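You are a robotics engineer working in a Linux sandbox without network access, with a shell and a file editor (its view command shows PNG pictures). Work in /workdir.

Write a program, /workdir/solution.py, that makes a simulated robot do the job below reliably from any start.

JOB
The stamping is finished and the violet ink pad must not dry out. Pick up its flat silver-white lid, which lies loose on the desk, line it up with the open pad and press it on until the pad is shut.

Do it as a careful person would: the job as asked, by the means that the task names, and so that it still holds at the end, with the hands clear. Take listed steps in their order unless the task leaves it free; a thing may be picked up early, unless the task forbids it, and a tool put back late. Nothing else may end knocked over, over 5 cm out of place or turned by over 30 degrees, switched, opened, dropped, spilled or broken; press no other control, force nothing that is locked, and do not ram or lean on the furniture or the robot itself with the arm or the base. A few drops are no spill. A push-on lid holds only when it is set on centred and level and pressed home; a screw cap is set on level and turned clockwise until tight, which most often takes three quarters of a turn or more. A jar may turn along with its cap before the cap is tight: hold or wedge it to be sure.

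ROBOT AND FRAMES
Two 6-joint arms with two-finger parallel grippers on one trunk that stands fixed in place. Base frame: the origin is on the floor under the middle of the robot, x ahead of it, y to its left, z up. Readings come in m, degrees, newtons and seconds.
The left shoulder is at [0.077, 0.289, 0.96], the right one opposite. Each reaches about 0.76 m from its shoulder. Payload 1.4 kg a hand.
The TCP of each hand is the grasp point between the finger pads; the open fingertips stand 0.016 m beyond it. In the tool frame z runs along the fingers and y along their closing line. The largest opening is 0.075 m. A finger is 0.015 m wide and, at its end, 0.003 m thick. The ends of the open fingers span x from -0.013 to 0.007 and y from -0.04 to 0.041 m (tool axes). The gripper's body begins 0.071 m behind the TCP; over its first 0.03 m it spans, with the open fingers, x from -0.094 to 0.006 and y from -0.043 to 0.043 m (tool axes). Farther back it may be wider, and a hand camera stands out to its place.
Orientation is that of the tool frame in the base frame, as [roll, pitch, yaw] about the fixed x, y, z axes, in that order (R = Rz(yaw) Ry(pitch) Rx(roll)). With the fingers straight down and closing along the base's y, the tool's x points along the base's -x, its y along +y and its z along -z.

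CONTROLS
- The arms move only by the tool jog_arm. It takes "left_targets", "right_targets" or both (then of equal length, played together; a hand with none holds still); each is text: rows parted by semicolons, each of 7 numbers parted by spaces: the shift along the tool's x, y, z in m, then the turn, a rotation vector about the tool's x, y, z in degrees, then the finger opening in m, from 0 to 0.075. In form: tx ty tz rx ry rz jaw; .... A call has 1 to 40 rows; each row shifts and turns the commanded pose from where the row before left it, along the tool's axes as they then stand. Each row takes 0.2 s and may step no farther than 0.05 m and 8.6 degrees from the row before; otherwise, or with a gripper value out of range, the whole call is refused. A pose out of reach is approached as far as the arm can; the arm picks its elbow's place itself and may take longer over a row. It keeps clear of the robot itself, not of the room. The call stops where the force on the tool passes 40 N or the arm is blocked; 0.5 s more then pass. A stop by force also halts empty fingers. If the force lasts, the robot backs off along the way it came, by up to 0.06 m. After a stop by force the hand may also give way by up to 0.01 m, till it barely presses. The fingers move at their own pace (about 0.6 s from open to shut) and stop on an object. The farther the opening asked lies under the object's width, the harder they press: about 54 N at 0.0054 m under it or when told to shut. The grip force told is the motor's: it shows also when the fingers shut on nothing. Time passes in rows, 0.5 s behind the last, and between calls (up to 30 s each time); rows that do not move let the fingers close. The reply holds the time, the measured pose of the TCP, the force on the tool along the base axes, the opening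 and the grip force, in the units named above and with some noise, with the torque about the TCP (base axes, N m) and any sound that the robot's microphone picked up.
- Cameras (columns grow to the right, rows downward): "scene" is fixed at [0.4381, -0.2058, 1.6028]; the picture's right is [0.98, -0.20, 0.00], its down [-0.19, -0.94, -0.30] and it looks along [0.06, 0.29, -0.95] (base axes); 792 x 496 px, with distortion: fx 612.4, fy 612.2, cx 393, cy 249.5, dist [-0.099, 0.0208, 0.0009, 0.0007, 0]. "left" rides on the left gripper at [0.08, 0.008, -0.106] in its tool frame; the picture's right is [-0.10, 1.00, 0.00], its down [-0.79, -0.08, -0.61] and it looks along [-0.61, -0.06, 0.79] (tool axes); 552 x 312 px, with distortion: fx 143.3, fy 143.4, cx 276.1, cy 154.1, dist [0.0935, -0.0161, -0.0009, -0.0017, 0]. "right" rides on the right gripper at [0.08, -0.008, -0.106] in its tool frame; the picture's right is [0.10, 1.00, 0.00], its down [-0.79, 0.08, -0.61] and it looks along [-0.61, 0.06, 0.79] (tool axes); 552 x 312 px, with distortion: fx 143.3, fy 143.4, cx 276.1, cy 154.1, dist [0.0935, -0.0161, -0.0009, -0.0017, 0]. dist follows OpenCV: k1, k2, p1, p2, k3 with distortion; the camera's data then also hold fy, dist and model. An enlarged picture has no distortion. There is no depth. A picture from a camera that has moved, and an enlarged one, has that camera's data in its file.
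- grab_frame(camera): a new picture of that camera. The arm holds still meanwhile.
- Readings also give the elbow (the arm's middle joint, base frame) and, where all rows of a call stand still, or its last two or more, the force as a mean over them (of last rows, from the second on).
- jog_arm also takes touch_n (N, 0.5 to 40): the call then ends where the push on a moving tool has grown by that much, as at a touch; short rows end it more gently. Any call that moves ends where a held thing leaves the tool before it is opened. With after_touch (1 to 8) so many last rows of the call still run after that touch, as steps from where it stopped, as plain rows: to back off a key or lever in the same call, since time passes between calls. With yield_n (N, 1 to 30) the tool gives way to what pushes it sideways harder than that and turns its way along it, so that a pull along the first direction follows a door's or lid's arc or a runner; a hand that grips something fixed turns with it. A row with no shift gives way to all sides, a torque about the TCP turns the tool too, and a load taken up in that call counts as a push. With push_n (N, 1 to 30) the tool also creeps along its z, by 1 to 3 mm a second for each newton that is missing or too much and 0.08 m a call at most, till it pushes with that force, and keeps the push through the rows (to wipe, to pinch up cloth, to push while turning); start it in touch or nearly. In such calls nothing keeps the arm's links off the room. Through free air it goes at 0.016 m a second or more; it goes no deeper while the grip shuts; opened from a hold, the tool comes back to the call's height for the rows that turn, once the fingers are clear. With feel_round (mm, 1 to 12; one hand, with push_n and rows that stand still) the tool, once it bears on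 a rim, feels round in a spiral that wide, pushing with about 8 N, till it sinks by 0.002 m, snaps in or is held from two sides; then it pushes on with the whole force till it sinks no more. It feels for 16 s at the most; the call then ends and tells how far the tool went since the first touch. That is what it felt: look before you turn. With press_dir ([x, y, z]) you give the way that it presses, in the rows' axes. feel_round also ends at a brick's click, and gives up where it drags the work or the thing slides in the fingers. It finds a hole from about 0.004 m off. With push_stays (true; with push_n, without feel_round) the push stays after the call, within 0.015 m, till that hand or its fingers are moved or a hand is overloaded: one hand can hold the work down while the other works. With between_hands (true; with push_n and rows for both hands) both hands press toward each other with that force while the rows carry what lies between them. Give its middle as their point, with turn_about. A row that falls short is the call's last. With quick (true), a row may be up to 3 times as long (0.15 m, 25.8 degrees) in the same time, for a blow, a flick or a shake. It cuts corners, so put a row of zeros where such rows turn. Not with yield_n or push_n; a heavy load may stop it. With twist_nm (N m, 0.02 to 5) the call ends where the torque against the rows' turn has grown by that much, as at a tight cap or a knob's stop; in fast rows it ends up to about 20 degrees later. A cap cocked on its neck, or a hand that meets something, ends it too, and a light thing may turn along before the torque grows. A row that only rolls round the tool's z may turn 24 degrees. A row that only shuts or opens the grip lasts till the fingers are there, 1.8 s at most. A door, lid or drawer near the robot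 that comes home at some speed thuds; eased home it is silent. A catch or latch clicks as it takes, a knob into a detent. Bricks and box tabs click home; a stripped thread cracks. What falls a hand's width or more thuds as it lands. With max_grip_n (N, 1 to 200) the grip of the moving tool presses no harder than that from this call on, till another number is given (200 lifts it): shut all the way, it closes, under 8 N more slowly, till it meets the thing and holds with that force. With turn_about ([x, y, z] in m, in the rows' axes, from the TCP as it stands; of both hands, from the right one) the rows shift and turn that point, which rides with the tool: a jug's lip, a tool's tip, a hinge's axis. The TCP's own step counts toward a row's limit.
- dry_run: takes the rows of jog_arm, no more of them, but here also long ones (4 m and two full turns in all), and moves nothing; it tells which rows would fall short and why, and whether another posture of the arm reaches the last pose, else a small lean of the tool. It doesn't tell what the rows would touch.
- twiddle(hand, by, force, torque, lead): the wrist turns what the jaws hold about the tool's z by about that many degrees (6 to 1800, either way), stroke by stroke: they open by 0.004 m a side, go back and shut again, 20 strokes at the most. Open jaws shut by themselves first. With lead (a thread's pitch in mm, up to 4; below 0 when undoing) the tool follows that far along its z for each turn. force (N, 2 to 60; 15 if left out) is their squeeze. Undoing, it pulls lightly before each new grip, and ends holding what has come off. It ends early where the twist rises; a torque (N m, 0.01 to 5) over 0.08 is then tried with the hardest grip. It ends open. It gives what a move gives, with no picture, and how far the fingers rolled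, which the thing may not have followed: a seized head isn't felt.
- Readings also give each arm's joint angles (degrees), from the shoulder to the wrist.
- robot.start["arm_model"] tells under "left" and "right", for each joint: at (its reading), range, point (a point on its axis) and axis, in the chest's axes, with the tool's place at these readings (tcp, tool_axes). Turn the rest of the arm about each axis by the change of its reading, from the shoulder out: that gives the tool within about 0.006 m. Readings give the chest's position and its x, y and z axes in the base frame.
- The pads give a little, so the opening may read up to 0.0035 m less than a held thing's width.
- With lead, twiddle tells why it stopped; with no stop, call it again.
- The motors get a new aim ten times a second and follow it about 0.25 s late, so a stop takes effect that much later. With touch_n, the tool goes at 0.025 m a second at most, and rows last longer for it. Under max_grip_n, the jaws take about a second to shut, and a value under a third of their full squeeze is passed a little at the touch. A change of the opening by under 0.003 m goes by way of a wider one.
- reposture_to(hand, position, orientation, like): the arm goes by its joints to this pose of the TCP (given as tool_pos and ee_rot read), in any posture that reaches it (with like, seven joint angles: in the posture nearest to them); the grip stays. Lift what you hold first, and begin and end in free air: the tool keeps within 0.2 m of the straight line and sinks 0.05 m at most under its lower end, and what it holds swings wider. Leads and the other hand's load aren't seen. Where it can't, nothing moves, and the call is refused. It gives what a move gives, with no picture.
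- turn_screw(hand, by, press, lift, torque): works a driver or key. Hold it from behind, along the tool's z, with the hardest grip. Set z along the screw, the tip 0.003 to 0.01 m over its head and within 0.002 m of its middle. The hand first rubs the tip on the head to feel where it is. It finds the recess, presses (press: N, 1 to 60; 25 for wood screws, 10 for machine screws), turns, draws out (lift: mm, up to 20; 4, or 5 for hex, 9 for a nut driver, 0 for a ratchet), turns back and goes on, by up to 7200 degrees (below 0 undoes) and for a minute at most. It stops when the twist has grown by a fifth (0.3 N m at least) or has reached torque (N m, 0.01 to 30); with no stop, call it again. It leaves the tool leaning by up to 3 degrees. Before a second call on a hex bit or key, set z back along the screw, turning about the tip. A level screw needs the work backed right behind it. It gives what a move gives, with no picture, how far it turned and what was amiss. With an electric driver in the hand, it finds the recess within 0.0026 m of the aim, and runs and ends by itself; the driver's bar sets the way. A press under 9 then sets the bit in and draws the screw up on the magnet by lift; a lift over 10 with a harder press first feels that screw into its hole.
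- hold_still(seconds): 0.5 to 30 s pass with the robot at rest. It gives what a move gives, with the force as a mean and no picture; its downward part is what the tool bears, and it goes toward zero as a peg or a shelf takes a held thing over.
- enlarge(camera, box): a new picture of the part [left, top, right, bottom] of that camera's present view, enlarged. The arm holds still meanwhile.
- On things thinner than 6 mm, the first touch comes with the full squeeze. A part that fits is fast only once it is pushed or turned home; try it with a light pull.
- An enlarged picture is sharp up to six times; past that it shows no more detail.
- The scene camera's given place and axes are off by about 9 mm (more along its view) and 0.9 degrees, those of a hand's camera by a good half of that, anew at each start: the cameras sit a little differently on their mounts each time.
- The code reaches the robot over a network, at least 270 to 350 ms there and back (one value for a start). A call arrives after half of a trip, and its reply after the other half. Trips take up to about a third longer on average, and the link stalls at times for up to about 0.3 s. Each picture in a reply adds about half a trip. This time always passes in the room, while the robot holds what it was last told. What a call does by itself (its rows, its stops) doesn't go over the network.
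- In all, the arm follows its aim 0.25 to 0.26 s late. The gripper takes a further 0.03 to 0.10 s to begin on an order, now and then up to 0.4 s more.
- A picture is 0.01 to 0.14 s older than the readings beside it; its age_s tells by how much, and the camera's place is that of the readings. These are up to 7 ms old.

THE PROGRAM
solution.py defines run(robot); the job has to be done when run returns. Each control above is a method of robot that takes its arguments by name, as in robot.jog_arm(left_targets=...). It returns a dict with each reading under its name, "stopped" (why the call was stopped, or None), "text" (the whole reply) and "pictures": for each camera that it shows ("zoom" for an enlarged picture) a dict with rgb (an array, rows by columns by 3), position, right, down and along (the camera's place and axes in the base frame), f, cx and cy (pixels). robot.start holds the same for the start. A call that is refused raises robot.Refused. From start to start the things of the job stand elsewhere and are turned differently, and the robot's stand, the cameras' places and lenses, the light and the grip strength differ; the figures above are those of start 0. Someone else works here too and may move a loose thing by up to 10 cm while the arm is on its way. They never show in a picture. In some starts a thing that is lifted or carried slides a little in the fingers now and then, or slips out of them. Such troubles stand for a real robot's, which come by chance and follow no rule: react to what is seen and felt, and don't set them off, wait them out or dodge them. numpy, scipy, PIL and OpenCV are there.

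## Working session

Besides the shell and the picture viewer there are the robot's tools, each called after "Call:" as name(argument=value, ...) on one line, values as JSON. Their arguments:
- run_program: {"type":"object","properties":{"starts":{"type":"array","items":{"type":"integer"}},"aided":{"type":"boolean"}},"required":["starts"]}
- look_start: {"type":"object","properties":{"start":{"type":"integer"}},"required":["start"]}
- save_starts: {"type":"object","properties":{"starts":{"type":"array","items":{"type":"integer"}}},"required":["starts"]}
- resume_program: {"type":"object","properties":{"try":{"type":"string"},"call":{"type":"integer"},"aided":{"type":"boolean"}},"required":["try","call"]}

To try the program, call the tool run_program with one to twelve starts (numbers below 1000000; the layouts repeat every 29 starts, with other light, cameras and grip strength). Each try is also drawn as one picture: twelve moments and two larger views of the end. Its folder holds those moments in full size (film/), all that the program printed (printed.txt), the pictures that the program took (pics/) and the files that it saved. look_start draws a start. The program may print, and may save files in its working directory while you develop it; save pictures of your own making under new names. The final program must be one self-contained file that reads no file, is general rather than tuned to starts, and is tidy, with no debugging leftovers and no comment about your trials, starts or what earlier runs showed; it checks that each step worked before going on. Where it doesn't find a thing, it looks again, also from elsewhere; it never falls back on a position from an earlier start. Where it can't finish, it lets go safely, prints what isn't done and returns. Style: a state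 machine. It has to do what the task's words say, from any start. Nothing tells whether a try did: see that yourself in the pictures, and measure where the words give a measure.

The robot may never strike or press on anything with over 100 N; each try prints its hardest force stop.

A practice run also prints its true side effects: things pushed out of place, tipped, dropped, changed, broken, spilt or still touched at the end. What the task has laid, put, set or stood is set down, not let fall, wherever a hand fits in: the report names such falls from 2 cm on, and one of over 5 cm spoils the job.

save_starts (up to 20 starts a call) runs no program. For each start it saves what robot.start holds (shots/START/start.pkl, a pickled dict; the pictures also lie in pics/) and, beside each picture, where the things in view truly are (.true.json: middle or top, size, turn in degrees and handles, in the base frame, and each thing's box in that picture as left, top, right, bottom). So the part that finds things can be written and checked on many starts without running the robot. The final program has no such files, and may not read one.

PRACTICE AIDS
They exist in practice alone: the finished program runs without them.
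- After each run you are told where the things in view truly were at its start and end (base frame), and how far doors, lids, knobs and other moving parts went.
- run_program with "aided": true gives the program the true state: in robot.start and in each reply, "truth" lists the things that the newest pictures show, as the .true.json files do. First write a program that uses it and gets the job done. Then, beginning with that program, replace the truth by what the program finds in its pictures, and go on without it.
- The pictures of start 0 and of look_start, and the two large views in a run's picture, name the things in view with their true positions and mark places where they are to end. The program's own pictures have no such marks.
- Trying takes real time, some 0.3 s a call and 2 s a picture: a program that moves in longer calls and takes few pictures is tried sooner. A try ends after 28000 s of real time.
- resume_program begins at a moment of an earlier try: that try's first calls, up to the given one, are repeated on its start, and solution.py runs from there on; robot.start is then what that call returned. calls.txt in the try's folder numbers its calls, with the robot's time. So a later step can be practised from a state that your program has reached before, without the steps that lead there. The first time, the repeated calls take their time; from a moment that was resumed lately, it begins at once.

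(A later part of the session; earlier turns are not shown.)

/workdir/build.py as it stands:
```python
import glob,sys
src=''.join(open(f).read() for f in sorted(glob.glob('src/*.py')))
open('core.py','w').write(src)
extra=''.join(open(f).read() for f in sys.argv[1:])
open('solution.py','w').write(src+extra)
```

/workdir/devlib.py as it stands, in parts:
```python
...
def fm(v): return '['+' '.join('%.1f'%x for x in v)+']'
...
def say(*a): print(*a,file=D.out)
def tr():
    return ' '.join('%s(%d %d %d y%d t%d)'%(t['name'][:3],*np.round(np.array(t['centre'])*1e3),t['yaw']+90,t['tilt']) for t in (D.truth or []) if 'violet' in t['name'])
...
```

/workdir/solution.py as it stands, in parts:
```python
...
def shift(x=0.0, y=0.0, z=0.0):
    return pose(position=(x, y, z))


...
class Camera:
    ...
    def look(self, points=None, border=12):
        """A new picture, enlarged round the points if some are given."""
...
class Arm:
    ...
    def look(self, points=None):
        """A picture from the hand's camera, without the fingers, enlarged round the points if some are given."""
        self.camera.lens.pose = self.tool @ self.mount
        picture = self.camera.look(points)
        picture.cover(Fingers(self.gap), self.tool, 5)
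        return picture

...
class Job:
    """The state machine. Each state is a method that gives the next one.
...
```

```bash
cd /workdir && cat src/a_geometry.py src/b_shapes.py src/c_vision.py
```

```text
"""Shut the violet ink pad: pick up its lid, line it up by camera, set it on and press it home.

The scene camera finds both parts roughly. All fine work is steered by the working hand's own
camera, which measures fingers, lid and pad against each other, so that the errors of the arm's
readings drop out. Lengths are in m and angles in radians unless a name says otherwise.
"""
from collections import Counter, namedtuple
from copy import copy
from itertools import product

import cv2
import numpy as np
from scipy.spatial.transform import Rotation

MM = 1e-3
DEG = np.pi / 180


# ---------------------------------------------------------------- poses (4 x 4 matrices)

def pose(rotation=np.eye(3), position=(0, 0, 0)):
    matrix = np.eye(4)
    matrix[:3, :3], matrix[:3, 3] = rotation, position
    return matrix


def turn(vector):
    return Rotation.from_rotvec(vector).as_matrix()


def shift(x=0.0, y=0.0, z=0.0):
    return pose(position=(x, y, z))


def level(position, heading):
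    return pose(turn([0, 0, heading]), position)


def inverse(matrix):
    return pose(matrix[:3, :3].T, -matrix[:3, :3].T @ matrix[:3, 3])


def apply(matrix, points):
    return np.asarray(points) @ matrix[:3, :3].T + matrix[:3, 3]


def step(vector):
    """The pose of a shift and a rotation vector, given as six numbers."""
    return pose(turn(vector[3:]), vector[:3])


def offset(first, second):
    """The six numbers that lead from one pose to another, in the axes of the first."""
    between = inverse(first) @ second
    return np.r_[between[:3, 3], Rotation.from_matrix(between[:3, :3]).as_rotvec()]


def heading_of(matrix):
    return np.arctan2(matrix[1, 0], matrix[0, 0])


def unit(vectors):
    return vectors / (np.linalg.norm(vectors, axis=-1, keepdims=True) + 1e-12)


def wrap(angle):
    return (angle + np.pi) % (2 * np.pi) - np.pi


HALF_TURN = level((0, 0, 0), np.pi)


def facing(matrix, direction):
    """A part's pose or the same turned by half, whichever has its x along the direction."""
    return matrix if matrix[:3, 0] @ direction >= 0 else matrix @ HALF_TURN


# ---------------------------------------------------------------- shapes
# A part's frame has x along its length and z up, and lies on its underside: for the lid under
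# the middle of its plate, for the pad under the middle of its tray, which is off the base's.

Box = namedtuple("Box", "middle half radius")
CORNERS = np.array([(x, y, z) for x in (-1, 1) for y in (-1, 1) for z in (-1, 1)])


def box(length, width, bottom, top, radius=0.0, x=0.0, y=0.0):
    """A box with rounded edges, given in mm."""
    return Box(np.array([x, y, (bottom + top) / 2]) * MM,
               np.array([length, width, top - bottom]) / 2 * MM, radius * MM)


class Part:
    """A rigid thing made of boxes, and the colour by which its top is known. A flat one shows only its outline."""

    def __init__(self, name, boxes, colour, flat=False):
        self.name, self.boxes, self.colour, self.flat = name, boxes, colour, flat

    def hulls(self):
        return [b.middle + CORNERS * b.half for b in self.boxes]

    def corners(self, place):
        return apply(place, np.concatenate(self.hulls()))

    def edges(self, eye):
        """Points on the edges that show from the eye, the edges' directions and weights."""
        found = [self._edge(b, axis, np.roll([0, first, second], axis), eye)
                 for b in self.boxes for axis in range(3) for first in (-1, 1) for second in (-1, 1)]
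        return [np.concatenate(column) for column in zip(*found)]

    def _edge(self, own, axis, side, eye):
        along = np.eye(3)[axis]
        reach = own.half[axis] - own.radius - 0.8 * MM
        count = int(np.clip(reach / MM, 0, 24)) if axis < 2 else int(max(reach, 0) / (0.6 * MM))
        points = own.middle + side * (own.half - own.radius) + np.outer(np.linspace(-reach, reach, count), along)
        faces = ((eye - points) * side > 0).sum(axis=1)
        grazing = np.cross(along, eye - points)
        grazing *= np.sign(grazing @ side)[:, None]
        points = points + own.radius * unit(np.where((faces == 2)[:, None], side, grazing))
        shown = faces == 1 if axis == 2 or self.flat else faces > 0
        for other in self.boxes:
            if other is not own:
                half = other.half - 0.3 * other.radius + 0.02 * MM
                hits = (other.middle + np.array([-half, half]) - points[:, None]) / (eye - points + 1e-12)[:, None]
                enter, leave = hits.min(axis=1).max(axis=1), hits.max(axis=1).min(axis=1)
                shown &= (enter > leave) | (leave < 0) & (not self.flat)
        weights = np.where((faces == 2) & (own.radius > 0), 0.4, 1.0)
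        return points[shown], np.tile(along, (shown.sum(), 1)), weights[shown]


def paleness(rgb):
    return np.log(rgb[..., 1:].min(axis=-1) + 12) - 0.7 * np.log(rgb[..., 0] + 12)


def violetness(rgb):
    return np.log((rgb[..., 2] + 12) / (rgb[..., 1] + 12))


TOP = 12 * MM
LID = Part("lid", [box(95.1, 60.0, 11.8, 12.0), box(94.4, 59.4, 4.5, 11.8),
                   box(2.0, 54.0, 0.2, 11.6, x=48.5, y=1.0), box(2.0, 54.0, 0.2, 11.6, x=-48.5, y=1.0)], paleness)
PAD = Part("pad", [box(95.0, 64.0, 0.0, 7.6, 2.1, y=2.0), box(84.8, 53.4, 6.6, 10.6, 0.8, y=-0.45),
                   box(82.3, 50.0, 9.6, 12.3, 0.6, y=-0.45)], violetness)
PAD_OUTLINE = Part("outline", PAD.boxes, violetness, flat=True)


class Fingers:
    """Both fingers at an opening, in the tool frame, by the outline that the hand camera sees."""

    OUTLINE = np.array([(-28.7, 0, -15), (-4.4, 0, 16), (7, 0, 16), (7, 2.6, 16), (7, 7.45, -10), (7, 13.9, -25)]) * MM

    def __init__(self, opening):
        self.outlines = [(self.OUTLINE + [0, opening / 2, 0]) * [1, side, 1] for side in (-1, 1)]

    def hulls(self):
        return [hull for a, b, c, d, e, f in self.outlines
                for hull in (np.array([a, b, c, d, e]), np.array([a, e, e + 3.5 * (f - e), b + 2.5 * (a - b)]))]

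    def edges(self, eye):
        points, directions = [], []
        for outline in self.outlines:
            for first, second in zip(outline[:4], outline[1:5]):
                count = int(np.clip(np.linalg.norm(second - first) / (0.6 * MM), 5, 20))
                points.append(first + np.outer(np.linspace(0.12, 0.88, count), second - first))
                directions.append(np.tile(unit(second - first), (count, 1)))
        points = np.concatenate(points)
        return points, np.concatenate(directions), np.ones(len(points))


# ---------------------------------------------------------------- vision

Fit = namedtuple("Fit", "pose support count score way", defaults=[None])


def best(fits):
    return max(fits, key=lambda fit: fit.score)


def spread(sideways, height, tilt, yaw):
    """The covariance of a part's pose, in its own axes."""
    return np.diag(np.square([sideways, sideways, height, tilt, tilt, yaw]))


class Picture:
    """A picture with its camera's pose in the base frame. It finds parts by their colour and edges."""

    def __init__(self, data):
        axes = Rotation.from_matrix(np.c_[data["right"], data["down"], data["along"]]).as_matrix()
        self.pose = pose(axes, data["position"])
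        self.focal = np.array([data["f"], data.get("fy", data["f"])])
        self.centre = np.array([data["cx"], data["cy"]])
        self.distortion = data.get("dist")
        self.rgb = cv2.GaussianBlur(np.asarray(data["rgb"], np.float32), (0, 0), 0.8)
        self.free = np.ones(self.rgb.shape[:2], np.float32)

    def project(self, points):
        local = apply(inverse(self.pose), points)
        flat = np.clip(local[..., :2] / np.maximum(local[..., 2:], MM), -2, 2)
        if self.distortion is not None:
            k1, k2, p1, p2 = self.distortion[:4]
            radius = np.square(flat).sum(axis=-1, keepdims=True)
            flat = (flat * (1 + k1 * radius + k2 * radius ** 2 + 2 * (flat @ [p2, p1])[..., None])
                    + radius * np.array([p2, p1]))
        return self.centre + self.focal * flat

    @staticmethod
    def sample(image, pixels):
        grid = pixels.astype(np.float32).reshape(len(pixels), -1, 2)
        values = cv2.remap(image, grid, None, cv2.INTER_LINEAR, borderMode=cv2.BORDER_CONSTANT)
        return values.reshape(pixels.shape[:-1] + image.shape[2:])

    def cover(self, shape, place, margin):
        """Leave what the shape hides, and a margin in pixels, out of all later searches."""
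        for hull in shape.hulls():
            outline = cv2.convexHull(np.round(self.project(apply(place, hull))).astype(np.int32))
            cv2.fillConvexPoly(self.free, outline, 0.0)
            cv2.polylines(self.free, [outline], True, 0.0, 2 * margin + 1)

    def candidates(self, part, plane, reach, count=3):
        """Poses on a plane, within reach of its origin, where a patch of the part's size and colour lies."""
        cell = 2 * MM
        ticks = np.arange(-reach, reach, cell)
        pixels = self.project(apply(plane, np.stack(np.meshgrid(ticks, ticks, [TOP], indexing="ij"), -1)[:, :, 0]))
        seen = self.sample(self.free, pixels)
        colour = part.colour(self.sample(self.rgb, pixels)) * seen
        x, y = np.meshgrid(*2 * [np.arange(-34, 35) * cell], indexing="ij")
        headings = np.arange(-90, 90, 6) * DEG
        scores = []
        for heading in headings:
            u, v = x * np.cos(heading) + y * np.sin(heading), y * np.cos(heading) - x * np.sin(heading)
            lengthwise, crosswise = abs(u) < 43 * MM, abs(v) < 26 * MM
            zones = [lengthwise & crosswise]
            zones += [crosswise & (abs(s * u - 54 * MM) < 5 * MM) for s in (-1, 1)]
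            zones += [lengthwise & (abs(s * v - 37 * MM) < 5 * MM) for s in (-1, 1)]
            kernels = [(zone / zone.sum()).astype(np.float32) for zone in zones]
            shares = np.array([cv2.filter2D(seen, -1, k, borderType=cv2.BORDER_CONSTANT) for k in kernels])
            means = np.array([cv2.filter2D(colour, -1, k, borderType=cv2.BORDER_CONSTANT) for k in kernels])
            means /= np.maximum(shares, 0.01)
            contrast = np.where(shares[1:] > 0.12, means[0] - means[1:], 0.1)
            scores.append((shares[0] > 0.15) * (np.tanh(contrast / 0.6).mean(axis=0) + 0.5 * contrast.min(axis=0)))
        peak, which = np.max(scores, axis=0), np.argmax(scores, axis=0)
        found = []
        while len(found) < count and peak.max() > 0.25:
            i, j = np.unravel_index(peak.argmax(), peak.shape)
            found.append(plane @ level((ticks[i], ticks[j], 0), headings[which[i, j]]))
            peak[np.hypot(*np.meshgrid(ticks - ticks[i], ticks - ticks[j], indexing="ij")) < 0.04] = 0
        return found

    def violet(self, place):
        """Whether most of what shows of a part's top at this place is violet."""
        top = list(product(np.arange(-40, 41, 4) * MM, np.arange(-24, 25, 4) * MM, [TOP]))
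        pixels = self.project(apply(place, top))
        seen = self.sample(self.free, pixels)
        return (violetness(self.sample(self.rgb, pixels)) > 0.35) @ seen > 0.6 * seen.sum()

    def clutter(self, plane, reach):
        """Places on the desk where something else than bare wood shows, by a sharp change of hue."""
        ticks = np.arange(-reach, reach, 2 * MM)
        places = apply(plane, np.stack(np.meshgrid(ticks, ticks, [0.02], indexing="ij"), -1)[:, :, 0])
        pixels = self.project(places)
        shade = np.log(self.sample(self.rgb, pixels) + 12)
        sharp = cv2.morphologyEx(shade[..., 2] - shade[..., 0], cv2.MORPH_GRADIENT, np.ones((3, 3))) > 0.13
        dark = np.uint8(shade[..., 0] < np.percentile(shade[..., 0], 70) - 0.55)
        _, regions = cv2.connectedComponents(cv2.erode(dark, np.ones((9, 9))))
        off_desk = cv2.dilate(np.uint8(np.isin(regions, regions[0]) & (regions > 0)), np.ones((21, 21))) > 0
        return places[sharp & ~off_desk & (self.sample(self.free, pixels) > 0.99)][::4]

    def fit(self, shape, guess, covariance):
        """The pose near the guess at which the shape's edges match the picture's best."""
        return best(self._refine(shape, start, guess, covariance) for start in self._search(shape, guess, covariance))

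    def locate(self, part, guess, covariance, way=None):
        """Fit a part whose own x points this way, or either way. Gives the fit faced as the guess is."""
        fits = []
        for start in (guess, guess @ HALF_TURN) if way is None else [facing(guess, way)]:
            axes = np.kron(np.eye(2), (inverse(guess) @ start)[:3, :3])
            near = start, axes.T @ covariance @ axes
            fits.append(self._fit_pad(*near) if part is PAD else self.fit(part, *near))
        fit = best(fits)
        return fit._replace(pose=facing(fit.pose, guess[:3, 0]), way=fit.pose[:3, 0])

    def _fit_pad(self, guess, covariance):
        """The pad's parallel edges are easily mixed up. So fit its violet outline first, and the rest from there."""
        tinted = copy(self)
        tinted.rgb = cv2.merge(3 * [200 * np.clip(violetness(self.rgb), -0.05, 0.35) + 180])
        outline = tinted.fit(PAD_OUTLINE, guess, covariance)
        outline = best([outline, tinted._refine(PAD_OUTLINE, outline.pose, guess, covariance, (24, 12, 6, 3, 1.5, 1))])
        fit = self._refine(PAD, outline.pose, outline.pose, covariance / 16)
        return Fit(fit.pose, (outline.support + fit.support) / 2, outline.count, outline.score + fit.score)

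    def _edges(self, shape, place):
        """The shape's edge points: own coordinates, pixels, normals, weights, and motion along the normals."""
        points, directions, weights = shape.edges(apply(inverse(place), self.pose[:3, 3]))
        pixels = self.project(apply(place, points))
        tangents = unit(self.project(apply(place, points + 0.1 * MM * directions)) - pixels)
        normals = tangents[:, ::-1] * [-1, 1]
        moved = np.array([self.project(apply(place @ step(1e-5 * axis), points)) for axis in np.eye(6)])
        return points, pixels, normals, weights, ((moved - pixels) * normals).sum(axis=-1).T / 1e-5

    def _responses(self):
        """How surely an edge lies at each pixel, for eight directions of its normal."""
        smooth = cv2.GaussianBlur(self.rgb, (0, 0), 1.0)
        across, down = (cv2.Sobel(smooth, -1, dx, 1 - dx) / 8 for dx in (1, 0))
        brightness = cv2.blur(smooth.mean(axis=2), (7, 7)) + 25
        slopes = [np.linalg.norm(across * np.cos(a) + down * np.sin(a), axis=2) / brightness
                  for a in np.arange(8) * np.pi / 8]
        steepest = np.max(slopes, axis=0) + 1e-6
        return [((s / steepest) ** 6 * s ** 2 / (s ** 2 + 0.04 ** 2) * self.free).astype(np.float32) for s in slopes]

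    def _search(self, shape, guess, covariance, count=4):
        """A few good starting poses, from a random search that narrows down step by step."""
        points, pixels, normals, weights, motion = (column[::2] for column in self._edges(shape, guess))
        weights = weights / max(weights @ self.sample(self.free, pixels), 10)
        sectors = np.round(np.arctan2(normals[:, 1], normals[:, 0]) / (np.pi / 8)).astype(int) % 8
        prior, stiffness = np.linalg.inv(covariance), motion.T @ motion / len(motion)
        responses, random = self._responses(), np.random.default_rng(0)
        tries = random.multivariate_normal(np.zeros(6), covariance, 5000)
        tries[0] = 0
        for blur in (8, 4, 2):
            moved = points @ turn(tries[:, 3:]).transpose(0, 2, 1) + tries[:, None, :3]
            pixels = self.project(apply(guess, moved))
            scores = -0.002 * np.einsum("ni,ij,nj->n", tries, prior, tries)
            for sector in np.unique(sectors):
                wide = cv2.dilate(responses[sector], np.ones((blur + 1, blur + 1), np.uint8))
                wide = cv2.GaussianBlur(wide, (0, 0), blur / 2) + 0.3 * (1 - self.free)
                chosen = sectors == sector
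                scores += self.sample(wide, pixels[:, chosen]) @ weights[chosen]
            leaders = tries[np.argsort(-scores)[:100]]
            scatter = np.linalg.inv(stiffness / (0.35 * blur) ** 2 + 2 * prior)
            jitter = random.multivariate_normal(np.zeros(6), scatter, 3000)
            tries = np.r_[leaders, np.repeat(leaders, 30, axis=0) + jitter]
        starts = []
        for leader in leaders:
            if len(starts) < count and all((leader - s) @ stiffness @ (leader - s) > 4 for s in starts):
                starts.append(leader)
        return [guess @ step(s) for s in starts]

    def _nearest_edges(self, pixels, normals, reach):
        """For each point the distance along its normal to the likeliest edge, its sureness, and whether it shows."""
        distances = np.arange(-2 * reach - 1, 2 * reach + 1.01, 0.25)
        grid = (pixels[:, None, None] + distances[:, None, None] * normals[:, None, None]
                + np.arange(-4, 5)[:, None] * (normals[:, ::-1] * [1, -1])[:, None, None])
        free = self.sample(self.free, grid).min(axis=2) > 0.99
        shown = free[:, abs(distances) < 7].all(axis=1)
        profiles = self.sample(self.rgb, grid).mean(axis=2)
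        slopes = np.linalg.norm(profiles[:, 6:] - profiles[:, :-6], axis=2) / 1.5
        slopes /= profiles.mean(axis=(1, 2))[:, None] + 25
        sure = slopes ** 2 / (slopes ** 2 + 0.04 ** 2)
        peaks = (slopes[:, 1:-1] >= slopes[:, :-2]) & (slopes[:, 1:-1] > slopes[:, 2:])
        sure, distances = sure[:, 1:-1] * peaks * free[:, :-8] * free[:, 8:], distances[4:-4]
        chosen = (sure * np.exp(-0.5 * (distances / reach) ** 2)).argmax(axis=1)
        return distances[chosen], sure[np.arange(len(chosen)), chosen] * shown, shown

    def _refine(self, shape, place, guess, covariance, reaches=(3, 2, 1.5, 1)):
        """Pull the shape's edges onto the picture's."""
        prior = np.linalg.inv(covariance)
        for reach in reaches:
            _, pixels, normals, weights, motion = self._edges(shape, place)
            distances, sure, shown = self._nearest_edges(pixels, normals, reach)
            strayed, change = offset(guess, place), np.zeros(6)
            for _ in range(6):
                misses = distances - motion @ change
                trust = 0.3 * weights * sure / (1 + (misses / (0.6 * reach)) ** 2) ** 2
                change = np.linalg.solve((motion.T * trust) @ motion + prior,
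                                         (motion.T * trust) @ distances - prior @ strayed)
            place = place @ step(change)
        matched = weights @ (sure * np.exp(-0.5 * (misses / 0.9) ** 2))
        total = weights @ shown
        strayed = offset(guess, place)
        return Fit(place, matched / max(total, 1.0), total, matched - 0.3 * total - 0.3 * strayed @ prior @ strayed)


class Camera:
    """One of the robot's cameras. Its lens is an earlier picture, which holds its pose and tells where things show."""

    def __init__(self, robot, name):
        self.robot, self.name, self.lens = robot, name, Picture(robot.start["pictures"][name])

    def look(self, points=None, border=12):
        """A new picture, enlarged round the points if some are given."""
        if points is None:
            data = self.robot.grab_frame(camera=self.name)["pictures"][self.name]
        else:
            pixels, size = self.lens.project(points), np.array(self.lens.free.shape[::-1])
            low = np.clip(pixels.min(axis=0) - border, 0, size - 40)
            high = np.clip(pixels.max(axis=0) + border, low + 40, size)
            data = self.robot.enlarge(camera=self.name, box=[int(value) for value in (*low, *high)])["pictures"]["zoom"]
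        picture = Picture(data)
        picture.pose = self.lens.pose
        return picture


def search(look, part, plane, reach, way=None, support=0.68):
    """The fit of a part that lies near the plane, within reach of its origin, or None. look takes the pictures."""
    def doubt(guess, sideways, yaw):
        depth = np.r_[unit(apply(inverse(guess), whole.pose[:3, 3])) * 12 * MM, 0, 0, 0]
        return spread(sideways, 2 * MM, 2 * DEG, yaw) + np.outer(depth, depth)

    whole = look()
    rough = [whole.locate(part, guess, doubt(guess, 10 * MM, 4 * DEG), way)
             for guess in [plane, *whole.candidates(part, plane, reach)]]
    rough = [fit for fit in rough if whole.violet(fit.pose) == (part is PAD)]
    for guess, *_ in sorted(rough, key=lambda fit: -fit.score)[:3]:
        fit = look(part.corners(guess)).locate(part, guess, doubt(guess, 3 * MM, 3 * DEG), way)
        if fit.support > support and fit.count > 25:
            return fit
    return None


def past(look, lid):
    """A way to take pictures that leaves out what the lid hides, if its pose is given."""
    def covered(points=None):
        picture = look(points)
        if lid is not None:
            picture.cover(LID, lid, 3)
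        return picture
    return covered
```

```bash
cd /workdir && cat src/d_kinematics.py src/e_arm.py src/f_plan.py; cat devlib.py; cat ends.py; cat seq.py; ls runs | tail -20
```

```text
# ---------------------------------------------------------------- kinematics

JOINTS = [0, 1, 3, 4, 5, 6]


def rotation_about(point, axis, angle):
    rotation = turn(axis * angle)
    return pose(rotation, point - rotation @ point)


class Linkage:
    """One arm's joints: a turntable, three parallel hinges, and a wrist whose last two axes cross."""

    def __init__(self, start, side):
        model = start["arm_model"][side]
        chest = pose(np.transpose(start["chest axes"]), start["chest position"])
        self.limits = np.radians(model["range"])[JOINTS]
        self.zero = np.radians(model["at"])[JOINTS]
        self.points = apply(chest, np.array(model["point"])[JOINTS])
        self.axes = unit(np.array(model["axis"])[JOINTS] @ chest[:3, :3].T)
        tool = chest @ pose(np.transpose(model["tool_axes"]), model["tcp"])
        self.tool = pose(Rotation.from_matrix(tool[:3, :3]).as_matrix(), tool[:3, 3])
        square = np.radians([0, 0, 90, 0, 90, 0])
        self.points, self.axes, self.tool = self.chain(square)
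        self.zero = square
        self.wrist = self.points[5] + self.axes[5] * ((self.points[4] - self.points[5]) @ self.axes[5])

    def chain(self, angles):
        """The joints' points and axes and the tool's pose at these angles."""
        moved, points, axes = np.eye(4), [], []
        for point, axis, change in zip(self.points, self.axes, angles - self.zero):
            points.append(apply(moved, point))
            axes.append(moved[:3, :3] @ axis)
            moved = moved @ rotation_about(point, axis, change)
        return np.array(points), np.array(axes), moved @ self.tool

    def pose_at(self, angles):
        return self.chain(angles)[2]

    def angles_for(self, tool):
        """The elbow-up joint angles for a tool pose, and their least room to a limit (below 0: out of reach)."""
        moved = tool @ inverse(self.tool)
        wrist = apply(moved, self.wrist) - self.points[0]
        bearing = np.arctan2(wrist[1], wrist[0])
        pitch, yaw, roll = Rotation.from_matrix(turn([0, 0, -bearing]) @ moved[:3, :3]).as_euler("YZX")
        pivots = np.r_[self.points[1:4], [self.wrist]] - self.points[0]
        shoulder, elbow, hinge, cross = (complex(z, x) for x, _, z in pivots)
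        upper, fore = elbow - shoulder, hinge - elbow
        span = complex(wrist[2], np.hypot(wrist[0], wrist[1])) - (cross - hinge) * np.exp(1j * pitch) - shoulder
        cosine = (abs(span) ** 2 - abs(upper) ** 2 - abs(fore) ** 2) / (2 * abs(upper) * abs(fore))
        bend = np.arccos(np.clip(cosine, -1, 1))
        second = bend - np.angle(fore / upper)
        first = np.angle(span / (upper + fore * np.exp(1j * second)))
        signs = np.sign(self.axes[range(6), [2, 1, 1, 1, 2, 0]])
        angles = self.zero + signs * np.array([bearing, first, second, wrap(pitch - first - second), yaw, roll])
        straightness = bend if cosine < 1 else 1 - cosine
        return angles, min(*(angles - self.limits[:, 0]), *(self.limits[:, 1] - angles), straightness - 12 * DEG)


# ---------------------------------------------------------------- arm

WIDE = 0.075
DOWN = np.array([0, 0, -1.0])
TIP = shift(7 * MM, 0, 16 * MM)
ROW_UNITS = np.array([MM, MM, MM, DEG, DEG, DEG])
SLACK = np.array([1.4, 0, 2.0, 1.5, 1.7, 1.4]) * DEG     # how far to turn each joint until it surely follows
BEARING = np.array([0, 1, 1, 1, 0, 0], bool)     # the joints that sag under the arm's weight
PLAY = 4 * MM       # about how far friction lets the hand stand above or below its aim
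STIFFNESS = np.array([80, 80, 80, 10, 10, 10])    # of the joints, in N m per radian
STRAIGHT_ELBOW, EASY_ELBOW = 25 * DEG, 42 * DEG


def leaning(tilt, along=0.0, height=0.0):
    """The tool's pose with its fingers leaning toward x and their lowest corner at this place."""
    return pose(turn([0, np.pi - tilt, 0]), (along, 0, height)) @ inverse(TIP)


def rocked(tool, angle):
    """The tool's pose, turned about the fingertips so that it leans less by this angle."""
    return tool @ TIP @ pose(turn([0, angle, 0])) @ inverse(TIP)


class Upset(Exception):
    """A move was stopped, or a part is no longer where the hand had it."""


class Arm:
    """An arm with its hand and camera. It keeps track of the aim, which the soft joints trail."""

    def __init__(self, robot, side):
        self.robot, self.side = robot, side
        self.linkage, self.camera = Linkage(robot.start, side), Camera(robot, side)
        self.snapped = self.calibrated = False
        self._read(robot.start)
        self.aim, self.opening = self.tool, WIDE
        self.trail, self.sense = np.zeros(6), np.array([-1, 1, 1, -1, -1, -1])
        self.mount = inverse(self.tool) @ self.camera.lens.pose

    def _read(self, reply):
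        rotation = Rotation.from_euler("xyz", reply[self.side + "_ee_rot"], degrees=True)
        self.tool = pose(rotation.as_matrix(), reply[self.side + "_tool_pos"])
        self.gap = reply[self.side + "_finger_gap"]
        self.snapped |= "snap" in str(reply.get("heard"))

    def angles(self, tool):
        return self.linkage.angles_for(tool)[0]

    def room(self, tool):
        return self.linkage.angles_for(tool)[1]

    def inward(self, place):
        """The level direction from a place to the shoulder."""
        return unit((self.linkage.points[0] - place[:3, 3]) * [1, 1, 0])

    def drawn_in(self, tool, elbow=STRAIGHT_ELBOW, most=0.2):
        """The pose, drawn toward the shoulder until the elbow is bent this much: a straight arm steers badly."""
        for _ in range(int(most / (0.5 * MM))):
            if self.angles(tool)[2] >= elbow:
                break
            tool = shift(*self.inward(tool) * 0.5 * MM) @ tool
        return tool

    def above(self, tool, height):
        return self.drawn_in(shift(z=height) @ tool, EASY_ELBOW, height / 2)

    def follow(self, aims, **options):
        """Lead the aim through these poses, a row each. What a row loses by rounding goes into the next."""
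        for first in range(0, len(aims), 40):
            aim, rows = self.aim, []
            for target in aims[first:first + 40]:
                row = np.round(offset(aim, self.drawn_in(target)) / ROW_UNITS, 1)
                aim = aim @ step(row * ROW_UNITS)
                rows.append(" ".join(f"{value:.4f}" for value in (*row[:3] * MM, *row[3:], self.opening)))
            reply = self.robot.jog_arm(**{self.side + "_targets": ";".join(rows)}, **options)
            self._read(reply)
            self.aim = self.tool if reply["stopped"] else aim
            if reply["stopped"]:
                raise Upset(reply["stopped"])

    def move(self, *targets, pace=0.025):
        """Go through the targets on straight lines, by at most pace a row."""
        aims = [self.aim]
        for target in targets:
            start, way = aims[-1], offset(aims[-1], target)
            count = int(max(np.linalg.norm(way[:3]) / pace, np.linalg.norm(way[3:]) / (6 * DEG))) + 1
            aims += [start @ step(way * (i + 1) / count) for i in range(count)]
        self.follow(aims[1:])

    def swing(self, target):
        """Go to the target by turning all joints evenly."""
        start, end = self.angles(self.aim), self.angles(target)
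        for count in range(1, 200):
            aims = [self.linkage.pose_at(angles) for angles in np.linspace(start, end, count + 1)]
            ways = np.array([offset(a, b) for a, b in zip(aims, aims[1:])])
            if np.linalg.norm(ways[:, :3], axis=1).max() < 0.03 and np.linalg.norm(ways[:, 3:], axis=1).max() < 6 * DEG:
                break
        self.move(*aims[1:], pace=0.04)

    def settle(self, target, slope=DOWN):
        """Come down a slope on the target with the slack of all joints taken up, and learn how far they trail."""
        angles, above = (self.angles(self.drawn_in(shift(*slope * -back) @ target)) for back in (0, 0.024))
        halfway = (above + angles) / 2
        slack = np.maximum(SLACK - abs(halfway - above), 0)
        reverse = np.where(self.sense * (angles - above) < -0.2 * DEG, -1, 1)
        self.sense, self.trail = self.sense * reverse, self.trail * np.where(BEARING, 1, reverse)
        aside = above - self.sense * slack
        way = [above, aside, *np.linspace(aside, halfway, 4), *np.linspace(halfway, angles, 5)[1:]]
        self.move(*(self.linkage.pose_at(stage + self.trail) for stage in way))
        self.trail = np.clip(self.trail + 0.6 * (angles - self.angles(self.tool)), -2 * DEG, 2 * DEG)

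    def press(self, direction, force, rocking):
        """Push with what the fingers hold, rock it about their tips by these angles, and ease off again.

        Each joint's aim leads by its share of the force, so that the push has no sideways part.
        """
        angles = self.angles(self.aim)
        points, axes, _ = self.linkage.chain(angles)
        lead = np.cross(axes, (self.tool @ TIP)[:3, 3] - points) @ direction * force / STIFFNESS
        ramp = np.linspace(angles, angles + lead, 8)
        full = [self.angles(self.drawn_in(rocked(self.aim, angle))) + lead for angle in rocking]
        self.move(*(self.linkage.pose_at(stage) for stage in (*ramp[1:], *full, *ramp[::-1])))

    def rise(self, height):
        """Go up by about this much."""
        self.move(self.above(self.aim, self.tool[2, 3] - self.aim[2, 3] + height + 2 * PLAY), pace=0.008)

    def set_fingers(self, opening, **options):
        """Open or shut the fingers after a descent. The aim eases up meanwhile, or the hand would sink on."""
        self.opening = opening
        self.follow([shift(z=PLAY) @ self.aim] * 3, **options)

    def look(self, points=None):
        """A picture from the hand's camera, without the fingers, enlarged round the points if some are given."""
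        self.camera.lens.pose = self.tool @ self.mount
        picture = self.camera.look(points)
        picture.cover(Fingers(self.gap), self.tool, 5)
        return picture

    def calibrate(self):
        """Find from the open fingers' outline where the camera truly sits."""
        fingers, self.camera.lens.pose = Fingers(self.gap), self.tool @ self.mount
        picture = self.camera.look(apply(self.tool, np.concatenate(fingers.outlines)), 20)
        fit = picture.fit(fingers, self.tool, spread(5 * MM, 5 * MM, 0.5 * DEG, 0.5 * DEG))
        if fit.support > 0.6:
            self.mount, self.calibrated = inverse(fit.pose) @ picture.pose, True


# ---------------------------------------------------------------- planning

Plan = namedtuple("Plan", "arm grip start end score")
GOOD, POOR, HOPELESS = 0.3, -0.1, -0.6      # scores of plans
GRIP_HEIGHT = 8.2 * MM      # lower fingertips would land on the pad's ledge
END = 47.5 * MM     # from the middle of the lid to the inside of its end walls
SHUT = 4.5 * MM     # how far the shut lid's frame lies above the pad's


def inclined(x, y, z, pitch=0.0):
    """The lid's pose in the pad's frame, shifted by this much at its near wall and with its far end raised."""
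    return shift(x - END, y, z) @ pose(turn([0, -pitch, 0])) @ shift(END)


def distance(first, second):
    return np.linalg.norm((first - second)[:2, 3])


def crowding(clutter, place, length, width):
    """From 0 to 1, how surely something else stands on the desk under a rectangle round this place."""
    inside = (abs(apply(inverse(place), clutter)[:, :2]) < [length / 2, width / 2]).all(axis=1)
    return min(inside.sum() / 8, 1)


def camera_risk(arm, place, grip, clutter):
    """What it costs a plan that the hand's camera comes low over clutter."""
    camera = (grip @ arm.mount)[:3, 3]
    risk = 20 * crowding(clutter, place @ pose(position=camera), 0.1, 0.1) * max(0.075 - camera[2], 0)
    return risk if risk < 0.4 else np.inf


def worth(arm, place, grip, clutter):
    """How well a grip suits a place, by the room that the joints have there and a little beyond."""
    beyond = shift(z=0.06) @ shift(*arm.inward(place) * -0.012) @ place
    return min(arm.room(place @ grip), arm.room(beyond @ grip), 28 * DEG) - camera_risk(arm, place, grip, clutter)


def choose_plan(arms, start, end, clutter):
    """The best arm and grip for taking the lid from one place to another, and both as that hand faces them.

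    Leaning fingers reach farther and let the camera see under the lid, but they bring the camera down.
    A grip near the lid's end reaches farther too, but presses unevenly.
    """
    plans = []
    for arm, tilt, along in product(arms, np.arange(15, 43, 3) * DEG, (-5 * MM, -18 * MM, -30 * MM)):
        grip = leaning(tilt, along, GRIP_HEIGHT)
        for first, last in product((start, start @ HALF_TURN), (end, end @ HALF_TURN)):
            score = (min(worth(arm, place, grip, clutter) for place in (first, last)) + 5 * along
                     - 0.4 * abs(tilt - 30 * DEG) - 0.02 * abs(wrap(heading_of(last) - heading_of(first))))
            plans.append(Plan(arm, grip, first, last, score))
    return best(plans)


def choose_fetch(arms, pad, way, clutter):
    """The best arm and grip for sliding the pad a little closer by its near end, and from where to where."""
    plans = []
    for arm, tilt, start in product(arms, np.arange(24, 51) * DEG, (pad, pad @ HALF_TURN)):
        grip = shift(y=np.sign(start[:3, 0] @ way) * PAD.boxes[0].middle[1]) @ leaning(tilt, -41 * MM, 2.5 * MM)
        x, y, _ = apply(inverse(start), arm.linkage.points[0])
        twist = np.clip(np.arctan2(-y, -x), -20 * DEG, 20 * DEG)
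        end = shift(*arm.inward(start) * 0.045) @ start @ level((0, 0, 0), twist)
        risk = max(camera_risk(arm, place, grip, clutter) for place in (start, end))
        plans.append(Plan(arm, grip, start, end, min(arm.room(start @ grip), 14 * DEG) - 0.3 * tilt - risk))
    return best(plans)


def choose_views(arm, pad, grip, clutter):
    """Where to hold the lid, in the pad's frame, so that the camera sees the pad: under it, then beside it."""
    def cost(view):
        return (crowding(clutter, pad @ view, 0.13, 0.11) + 8 * max(15 * DEG - arm.room(pad @ view @ grip), 0)
                - 4 * view[0, 3])

    groups = [[shift(x, 0, 0.042) for x in (0.012, 0)]]
    groups += [[shift(x, y, 0.046) for x in (0, -0.03, -0.06)] for y in (-0.08, 0.08)]
    above, *beside = (min(group, key=cost) for group in groups)
    return [above] + [view for view in sorted(beside, key=cost) if arm.room(pad @ view @ grip) > 0]


def choose_spot(hands, home, pad, clutter):
    """A free place for the lid near its first one. It has to suit each of these arms and grips, the first most."""
    def cost(place):
        worths = np.clip([worth(arm, place, grip, clutter) for arm, grip in hands], -20 * DEG, 20 * DEG)
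        return (distance(place, home) + 0.03 * abs(heading_of(place)) + crowding(clutter, place, 0.14, 0.12)
                - worths[0] - worths.sum())

    front = np.clip(pad[0, 3], home[0, 3] - 0.06, home[0, 3])
    spots = [level((front + x, home[1, 3] + y, pad[2, 3]), heading) for x, y, heading
             in product(np.arange(6) * 0.03, np.arange(-5, 4) * 0.03, np.arange(-60, 61, 20) * DEG)]
    return min((spot for spot in spots if distance(spot, pad) > 0.125), key=cost)


# ======== dev ========
import pickle,time,sys
np.set_printoptions(precision=1,suppress=True,linewidth=200)
def six(T): return np.r_[T[:3,3]*1e3,Rotation.from_matrix(T[:3,:3]).as_euler('xyz',degrees=True)].round(1)
def sixd(v): return np.r_[v[:3]*1e3,np.degrees(v[3:])].round(1)
def fm(v): return '['+' '.join('%.1f'%x for x in v)+']'
def draw(pic,items,s=1.5,txt='',flip=True):
    im=(255*np.clip(pic.rgb[:,:,::-1]/max(150,np.percentile(pic.rgb,99)),0,1)**0.5).astype(np.uint8)
    im[cv2.morphologyEx(pic.free,cv2.MORPH_GRADIENT,np.ones((2,2)))>0]=(0,160,0)
    im=cv2.resize(im,None,fx=s,fy=s,interpolation=cv2.INTER_CUBIC)
    for sh,T,*col in items:
        for u in pic._edges(sh,T)[1]:
            if abs(u).max()<3000: cv2.circle(im,tuple(np.round((u*s+(s-1)/2)*16).astype(int).tolist()),18,col[0] if col else (0,0,255),-1,cv2.LINE_AA,4)
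    if flip: im=im[::-1,::-1].copy()
    cv2.putText(im,txt,(5,50),0,0.8,(0,255,255),2)
    return im
class D: n=0;job=None;state='';truth=None;log=[];out=open('log.txt','w',buffering=1);time=0;states=[];pic=None;items=[]
def say(*a): print(*a,file=D.out)
def tr():
    return ' '.join('%s(%d %d %d y%d t%d)'%(t['name'][:3],*np.round(np.array(t['centre'])*1e3),t['yaw']+90,t['tilt']) for t in (D.truth or []) if 'violet' in t['name'])
_locate=Picture.locate
def _llocate(self,shape,guess,*a,**k):
    f=_locate(self,shape,guess,*a,**k)
    if self.distortion is not None: return f
    if D.pic is not self: D.n+=1;D.pic=self;D.items=[]
    D.items.append((shape,facing(f.pose,f.way),(0,255,255) if shape is PAD else (0,0,255)))
    cv2.imwrite('d%03d.jpg'%D.n,draw(self,D.items,txt='%d %s'%(D.n,D.state)),[1,80])
    j=D.job;x=''
    if (shape is LID or j.errand=='fetch') and j.chosen is not None: x='tip '+fm(six(inverse(f.pose)@j.arm.tool@TIP)[[0,1,2,4]])
    if shape is PAD and j.held is not None: x='WALL '+fm(sixd(offset(f.pose@shift(-END),j.lid@shift(-END))))+' T'+fm(rel()[0])
    say('  ',D.n,shape.name,fm(six(f.pose)),'s%.2f n%d'%(f.support,f.count),x,tr() if j.held is None else '')
    return f
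Picture.locate=_llocate
_cal=Arm.calibrate
def _lcal(self):
    m=self.mount;_cal(self);say('   CAL',self.calibrated,fm(six(inverse(m)@self.mount)))
Arm.calibrate=_lcal
class Spy:
    def __init__(s,r): s.r=r;s.start=r.start;s.Refused=r.Refused
    def __getattr__(s,k):
        def call(**kw):
            try: o=getattr(s.r,k)(**kw)
            except s.r.Refused as e: say('   REFUSED',k,e);print('REFUSED',e);raise
            if o.get('truth'): D.truth=o['truth']
            D.time=o.get('time',D.time)
            if o.get('heard'): say('   HEARD',k,o['heard']);D.states.append('<%s>'%o['heard'])
            if o.get('stopped'): say('   STOPPED',o['stopped']);D.states.append('<stop:%s>'%o['stopped'][:60])
            return o
        return call
def _wrap(name):
    f=getattr(Job,name)
    def g(self):
        D.state=name;say(name.upper(),'t=%.0f'%D.time);D.states.append(name)
        try: r=f(self)
        except Upset as e: say('   UPSET',e);D.states.append('<%s>'%str(e)[:30]);raise
        if name=='plan':
            c=self.chosen;t='%s %s t%.0f a%.0f h%.0f s%.2f'%(self.errand,c.arm.side,six(c.grip@TIP)[4],six(c.grip@TIP)[0],heading_of(c.end)/DEG,c.score);say('   PLAN',t);D.states.append('(%s)'%t)
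        return r
    g.__name__=name;setattr(Job,name,g)
for _n in 'survey plan fetch approach grasp carry align seat restore release press inspect put_back recover withdraw'.split():
    if hasattr(Job,_n): _wrap(_n)
def rel():
    T={t['name']:t for t in D.truth or []}
    try: p=T['violet ink pad'];q=T['lid of the violet ink pad']
    except KeyError: return np.full(4,np.nan),np.full(2,np.nan)
    h=np.radians(p['yaw']+90);P=facing(level(p['centre'],h)@shift(y=-0.0023),D.job.pad[:3,0])
    return np.r_[apply(inverse(P),q['centre'])*1e3,q['tilt']],np.array(p['centre'][:2])*1e3
D.row=[]
def note(t):
    j=D.job;r,p=rel()
    D.row.append(t+fm(sixd(offset(j.pad,j.arm.tool@j.held))[[0,1,2,3,4,5] if t=='hov' else [0,1,2,4]])+' T'+fm(r)+' F%.0f p%.0f'%(j.arm.force[2],np.linalg.norm(p-D.p0)))
Arm.force=np.zeros(3)
_press=Arm.press
def _lpress(self,*a):
    if D.row[-1][:4]!='fail':note('lev')
    _press(self,*a);note('SNAP' if self.snapped else 'fail')
Arm.press=_lpress
_seat=Job.seat
def seat(self):
    D.p0=rel()[1];D.row=['tip%.1f'%six(inverse(self.held)@TIP)[2]];note('hov')
    try: return _seat(self)
    finally: say('TRIAL',' | '.join(D.row))
Job.seat=seat
_settle=Arm.settle
def _lsettle(self,*a):
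    _settle(self,*a);say('      trail',fm(self.trail/DEG),'sense',self.sense,'arr',fm(sixd(offset(a[0]@D.job.held,self.tool@D.job.held))[:3]) if D.job.held is not None else '')
Arm.settle=_lsettle
_set=Arm.set_fingers
def _lset(self,*a,**k):
    _set(self,*a,**k);say('   FINGERS gap %.1f room %.0f F'%(self.gap*1e3,self.room(self.tool)/DEG),fm(self.force))
Arm.set_fingers=_lset
def run(robot):
    D.job=Job(Spy(robot))
    try: D.job.run()
    finally: print(' '.join(D.states).replace('carry align seat','CAS').replace('approach grasp','AG').replace('survey plan','SP'),'t=%.0f'%D.time)
import cv2,numpy as np,glob,sys,os
ims=[]
for d in sorted(glob.glob('runs/%s_start*'%sys.argv[1])):
    p=sorted(glob.glob(d+'/pics/*.png')+glob.glob(d+'/pics/*.jpg'))[-1]
    im=cv2.imread(p)[::-1,::-1].astype(np.float32)
    im=(255*np.clip(im/max(120,np.percentile(im,99.5)),0,1)**0.55).astype(np.uint8)
    im=cv2.resize(im,(552,312));cv2.putText(im,d.split('/')[-1],(5,22),0,0.7,(0,0,255),2);ims.append(im)
while len(ims)%3: ims.append(ims[0]*0)
cv2.imwrite('mine/ends.png',np.vstack([np.hstack(ims[i:i+3]) for i in range(0,len(ims),3)]))
import cv2,numpy as np,glob,sys,os
d=sys.argv[1];ims=[]
ps=sorted(glob.glob(d+'/pics/*.png'))
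a,b=(int(sys.argv[2]),int(sys.argv[3])) if len(sys.argv)>2 else (0,999)
for p in ps[a:b]:
    im=cv2.imread(p).astype(np.float32)
    if 'scene' not in p: im=im[::-1,::-1]
    im=(255*np.clip(im/max(120,np.percentile(im,99.5)),0,1)**0.55).astype(np.uint8)
    im=cv2.resize(im,(230,130),interpolation=cv2.INTER_AREA);cv2.putText(im,os.path.basename(p)[:-4],(3,14),0,0.45,(0,0,255),1);ims.append(im)
while len(ims)%7: ims.append(ims[0]*0)
cv2.imwrite('mine/seq.png',np.vstack([np.hstack(ims[i:i+7]) for i in range(0,len(ims),7)]))
035_start136
035_start137
035_start138
035_start139
035_start140
035_start141
035_start142
035_start143
035_start144
035_start145
035_start146
035_start147
036_start145
037_start145
038_start145
039_start145
040_start145
041_start145
042_start145
044_start145
```

```bash
cd /workdir && cat > probe5.py <<'EOF'

_restore=Job.restore
def restore(self):
    k=int(abs(self.robot.start['right_tool_pos'][0])*1e4)%4
    d=[(0,0.055),(0,-0.055),(-0.02,0.07),(-0.08,-0.03)][k]
    self.drawn_from=shift(*d)@self.drawn_from
    p0=self.pad.copy();say('   RESTORE want',fm((self.drawn_from-self.pad)[:2,3]*1e3),tr())
    print('want',fm((self.drawn_from-self.pad)[:2,3]*1e3),tr())
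    r=_restore(self)
    self.arm.look()
    print('moved',fm((self.pad-p0)[:2,3]*1e3),tr())
    return r
Job.restore=restore
EOF
python3 build.py devlib.py probe5.py && md5sum solution.py
```

```text
0802143c072ad5328b1def9f583aa053  solution.py
```

Call:
run_program(starts=[0,29,58,87], aided=true)

```text
start 0: the program ran to its end; ended at 962 s after 485 calls; force stops 0; side effects: violet pad was pushed out of place; picture: runs/045_start0/film.png
truly, at the start (base frame, m): violet ink pad middle [0.657, -0.058, 0.766], turned 33.0 degrees; lid of the violet ink pad middle [0.53, 0.03, 0.766], turned -90.0 degrees; teal smile stamp middle [0.553, -0.173, 0.782], turned -90.0 degrees; pink wink stamp middle [0.588, -0.165, 0.782], turned -50.0 degrees; half stamped sheet middle [0.573, -0.291, 0.76], its own corners [[0.413, -0.205, 0.76], [0.439, -0.414, 0.76], [0.734, -0.377, 0.76], [0.708, -0.169, 0.761]], 100% lying open; cream heart stamp middle [0.621, -0.159, 0.782], turned -100.0 degrees; cover of the cream stamp middle [0.621, -0.159, 0.763], turned -100.0 degrees
truly, at the end (base frame, m): violet ink pad middle [0.579, 0.018, 0.766], turned 75.0 degrees; teal smile stamp middle [0.553, -0.173, 0.782], turned -90.0 degrees; cover of the teal stamp middle [0.553, -0.173, 0.763], turned -90.0 degrees; half stamped sheet middle [0.573, -0.291, 0.76], its own corners [[0.413, -0.205, 0.76], [0.439, -0.414, 0.76], [0.734, -0.377, 0.76], [0.708, -0.169, 0.761]], 100% lying open
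Not done: the pad is not shut (the lid was not found).
SP (fetch left t50 a-41 h-38 s-0.49) approach plan (fetch left t49 a-41 h-37 s-0.01) approach fetch SP (shut left t42 a-30 h-38 s0.10) AG CAS <stop:stopped in row 16 (left hand): the arm was blocked; the comm> <stopped in row 16 (left hand):> recover put_back SP (shut left t36 a-5 h-16 s0.42) AG grasp <the lid is not where it was> recover survey survey survey survey survey survey survey survey survey survey survey withdraw t=962

start 29: the program ran to its end; ended at 154 s after 76 calls; force stops 0; side effects: violet pad was pushed out of place; picture: runs/045_start29/film.png
truly, at the start (base frame, m): violet ink pad middle [0.657, -0.058, 0.766], turned 33.0 degrees; teal smile stamp middle [0.553, -0.173, 0.782], turned -90.0 degrees; lid of the violet ink pad middle [0.53, 0.03, 0.766], turned -90.0 degrees; cover of the teal stamp middle [0.553, -0.173, 0.763], turned -90.0 degrees; pink wink stamp middle [0.588, -0.165, 0.782], turned -50.0 degrees; cover of the pink stamp middle [0.588, -0.165, 0.763], turned -50.0 degrees; half stamped sheet middle [0.573, -0.291, 0.76], its own corners [[0.413, -0.205, 0.76], [0.439, -0.414, 0.76], [0.734, -0.377, 0.76], [0.708, -0.169, 0.761]], 100% lying open; cream heart stamp middle [0.621, -0.159, 0.782], turned -100.0 degrees; cover of the cream stamp middle [0.621, -0.159, 0.763], turned -100.0 degrees
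truly, at the end (base frame, m): violet ink pad middle [0.693, 0.015, 0.766], turned 51.0 degrees; teal smile stamp middle [0.553, -0.173, 0.782], turned -90.0 degrees; cover of the teal stamp middle [0.553, -0.173, 0.763], turned -90.0 degrees; half stamped sheet middle [0.573, -0.291, 0.76], its own corners [[0.413, -0.205, 0.76], [0.439, -0.414, 0.76], [0.734, -0.377, 0.76], [0.708, -0.169, 0.761]], 100% lying open
Not done: the pad is not shut (the parts are out of reach).
SP (fetch left t50 a-41 h-39 s-0.13) approach plan (fetch left t49 a-41 h-38 s-0.01) approach fetch SP (shut left t42 a-30 h-39 s0.03) AG carry put_back SP (shut left t42 a-30 h-40 s-0.64) withdraw t=154

start 58: the program ran to its end; ended at 171 s after 84 calls; force stops 0; side effects: none; picture: runs/045_start58/film.png
truly, at the start (base frame, m): violet ink pad middle [0.657, -0.058, 0.766], turned 33.0 degrees; teal smile stamp middle [0.553, -0.173, 0.782], turned -90.0 degrees; cover of the teal stamp middle [0.553, -0.173, 0.763], turned -90.0 degrees; lid of the violet ink pad middle [0.53, 0.03, 0.766], turned -90.0 degrees; pink wink stamp middle [0.588, -0.165, 0.782], turned -50.0 degrees; cover of the pink stamp middle [0.588, -0.165, 0.763], turned -50.0 degrees; half stamped sheet middle [0.573, -0.291, 0.76], its own corners [[0.413, -0.205, 0.76], [0.439, -0.414, 0.76], [0.734, -0.377, 0.76], [0.708, -0.169, 0.761]], 100% lying open; cream heart stamp middle [0.621, -0.159, 0.782], turned -100.0 degrees; cover of the cream stamp middle [0.621, -0.159, 0.763], turned -100.0 degrees
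truly, at the end (base frame, m): violet ink pad middle [0.64, -0.029, 0.766], turned 51.0 degrees; teal smile stamp middle [0.553, -0.173, 0.782], turned -90.0 degrees; cover of the teal stamp middle [0.553, -0.173, 0.763], turned -90.0 degrees; half stamped sheet middle [0.573, -0.291, 0.76], its own corners [[0.413, -0.205, 0.76], [0.439, -0.414, 0.76], [0.734, -0.377, 0.76], [0.708, -0.169, 0.761]], 100% lying open
want [32.8 37.3] vio(628 -42 767 y141 t0) lid(630 -40 770 y-39 t1)
moved [13.0 15.7] vio(640 -29 767 y141 t1) lid(641 -27 771 y-39 t1)
The pad is shut.
SP (fetch left t49 a-41 h-37 s-0.01) approach plan (fetch left t49 a-41 h-37 s-0.01) approach fetch SP (shut left t42 a-30 h-38 s0.05) AG CAS <snap> restore release withdraw t=171

start 87: the program ran to its end; ended at 181 s after 90 calls; force stops 0; side effects: none; picture: runs/045_start87/film.png
truly, at the start (base frame, m): violet ink pad middle [0.657, -0.058, 0.766], turned 33.0 degrees; teal smile stamp middle [0.553, -0.173, 0.782], turned -90.0 degrees; lid of the violet ink pad middle [0.53, 0.03, 0.766], turned -90.0 degrees; pink wink stamp middle [0.588, -0.165, 0.782], turned -50.0 degrees; half stamped sheet middle [0.573, -0.291, 0.76], its own corners [[0.413, -0.205, 0.76], [0.439, -0.414, 0.76], [0.734, -0.377, 0.76], [0.708, -0.169, 0.761]], 100% lying open; cream heart stamp middle [0.621, -0.159, 0.782], turned -100.0 degrees
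truly, at the end (base frame, m): violet ink pad middle [0.634, -0.024, 0.766], turned 51.0 degrees; teal smile stamp middle [0.553, -0.173, 0.782], turned -90.0 degrees; cover of the teal stamp middle [0.553, -0.173, 0.763], turned -90.0 degrees; half stamped sheet middle [0.573, -0.291, 0.76], its own corners [[0.413, -0.205, 0.76], [0.439, -0.414, 0.76], [0.734, -0.377, 0.76], [0.708, -0.169, 0.761]], 100% lying open
want [12.0 51.8] vio(629 -39 767 y142 t1) lid(631 -37 770 y-38 t1)
moved [6.8 18.3] vio(634 -25 767 y141 t1) lid(635 -23 771 y-39 t2)
The pad is shut.
SP (fetch left t49 a-41 h-37 s-0.01) approach plan (fetch left t49 a-41 h-38 s-0.01) approach fetch SP (shut left t42 a-30 h-38 s0.07) AG CAS <snap> restore release withdraw t=181
```

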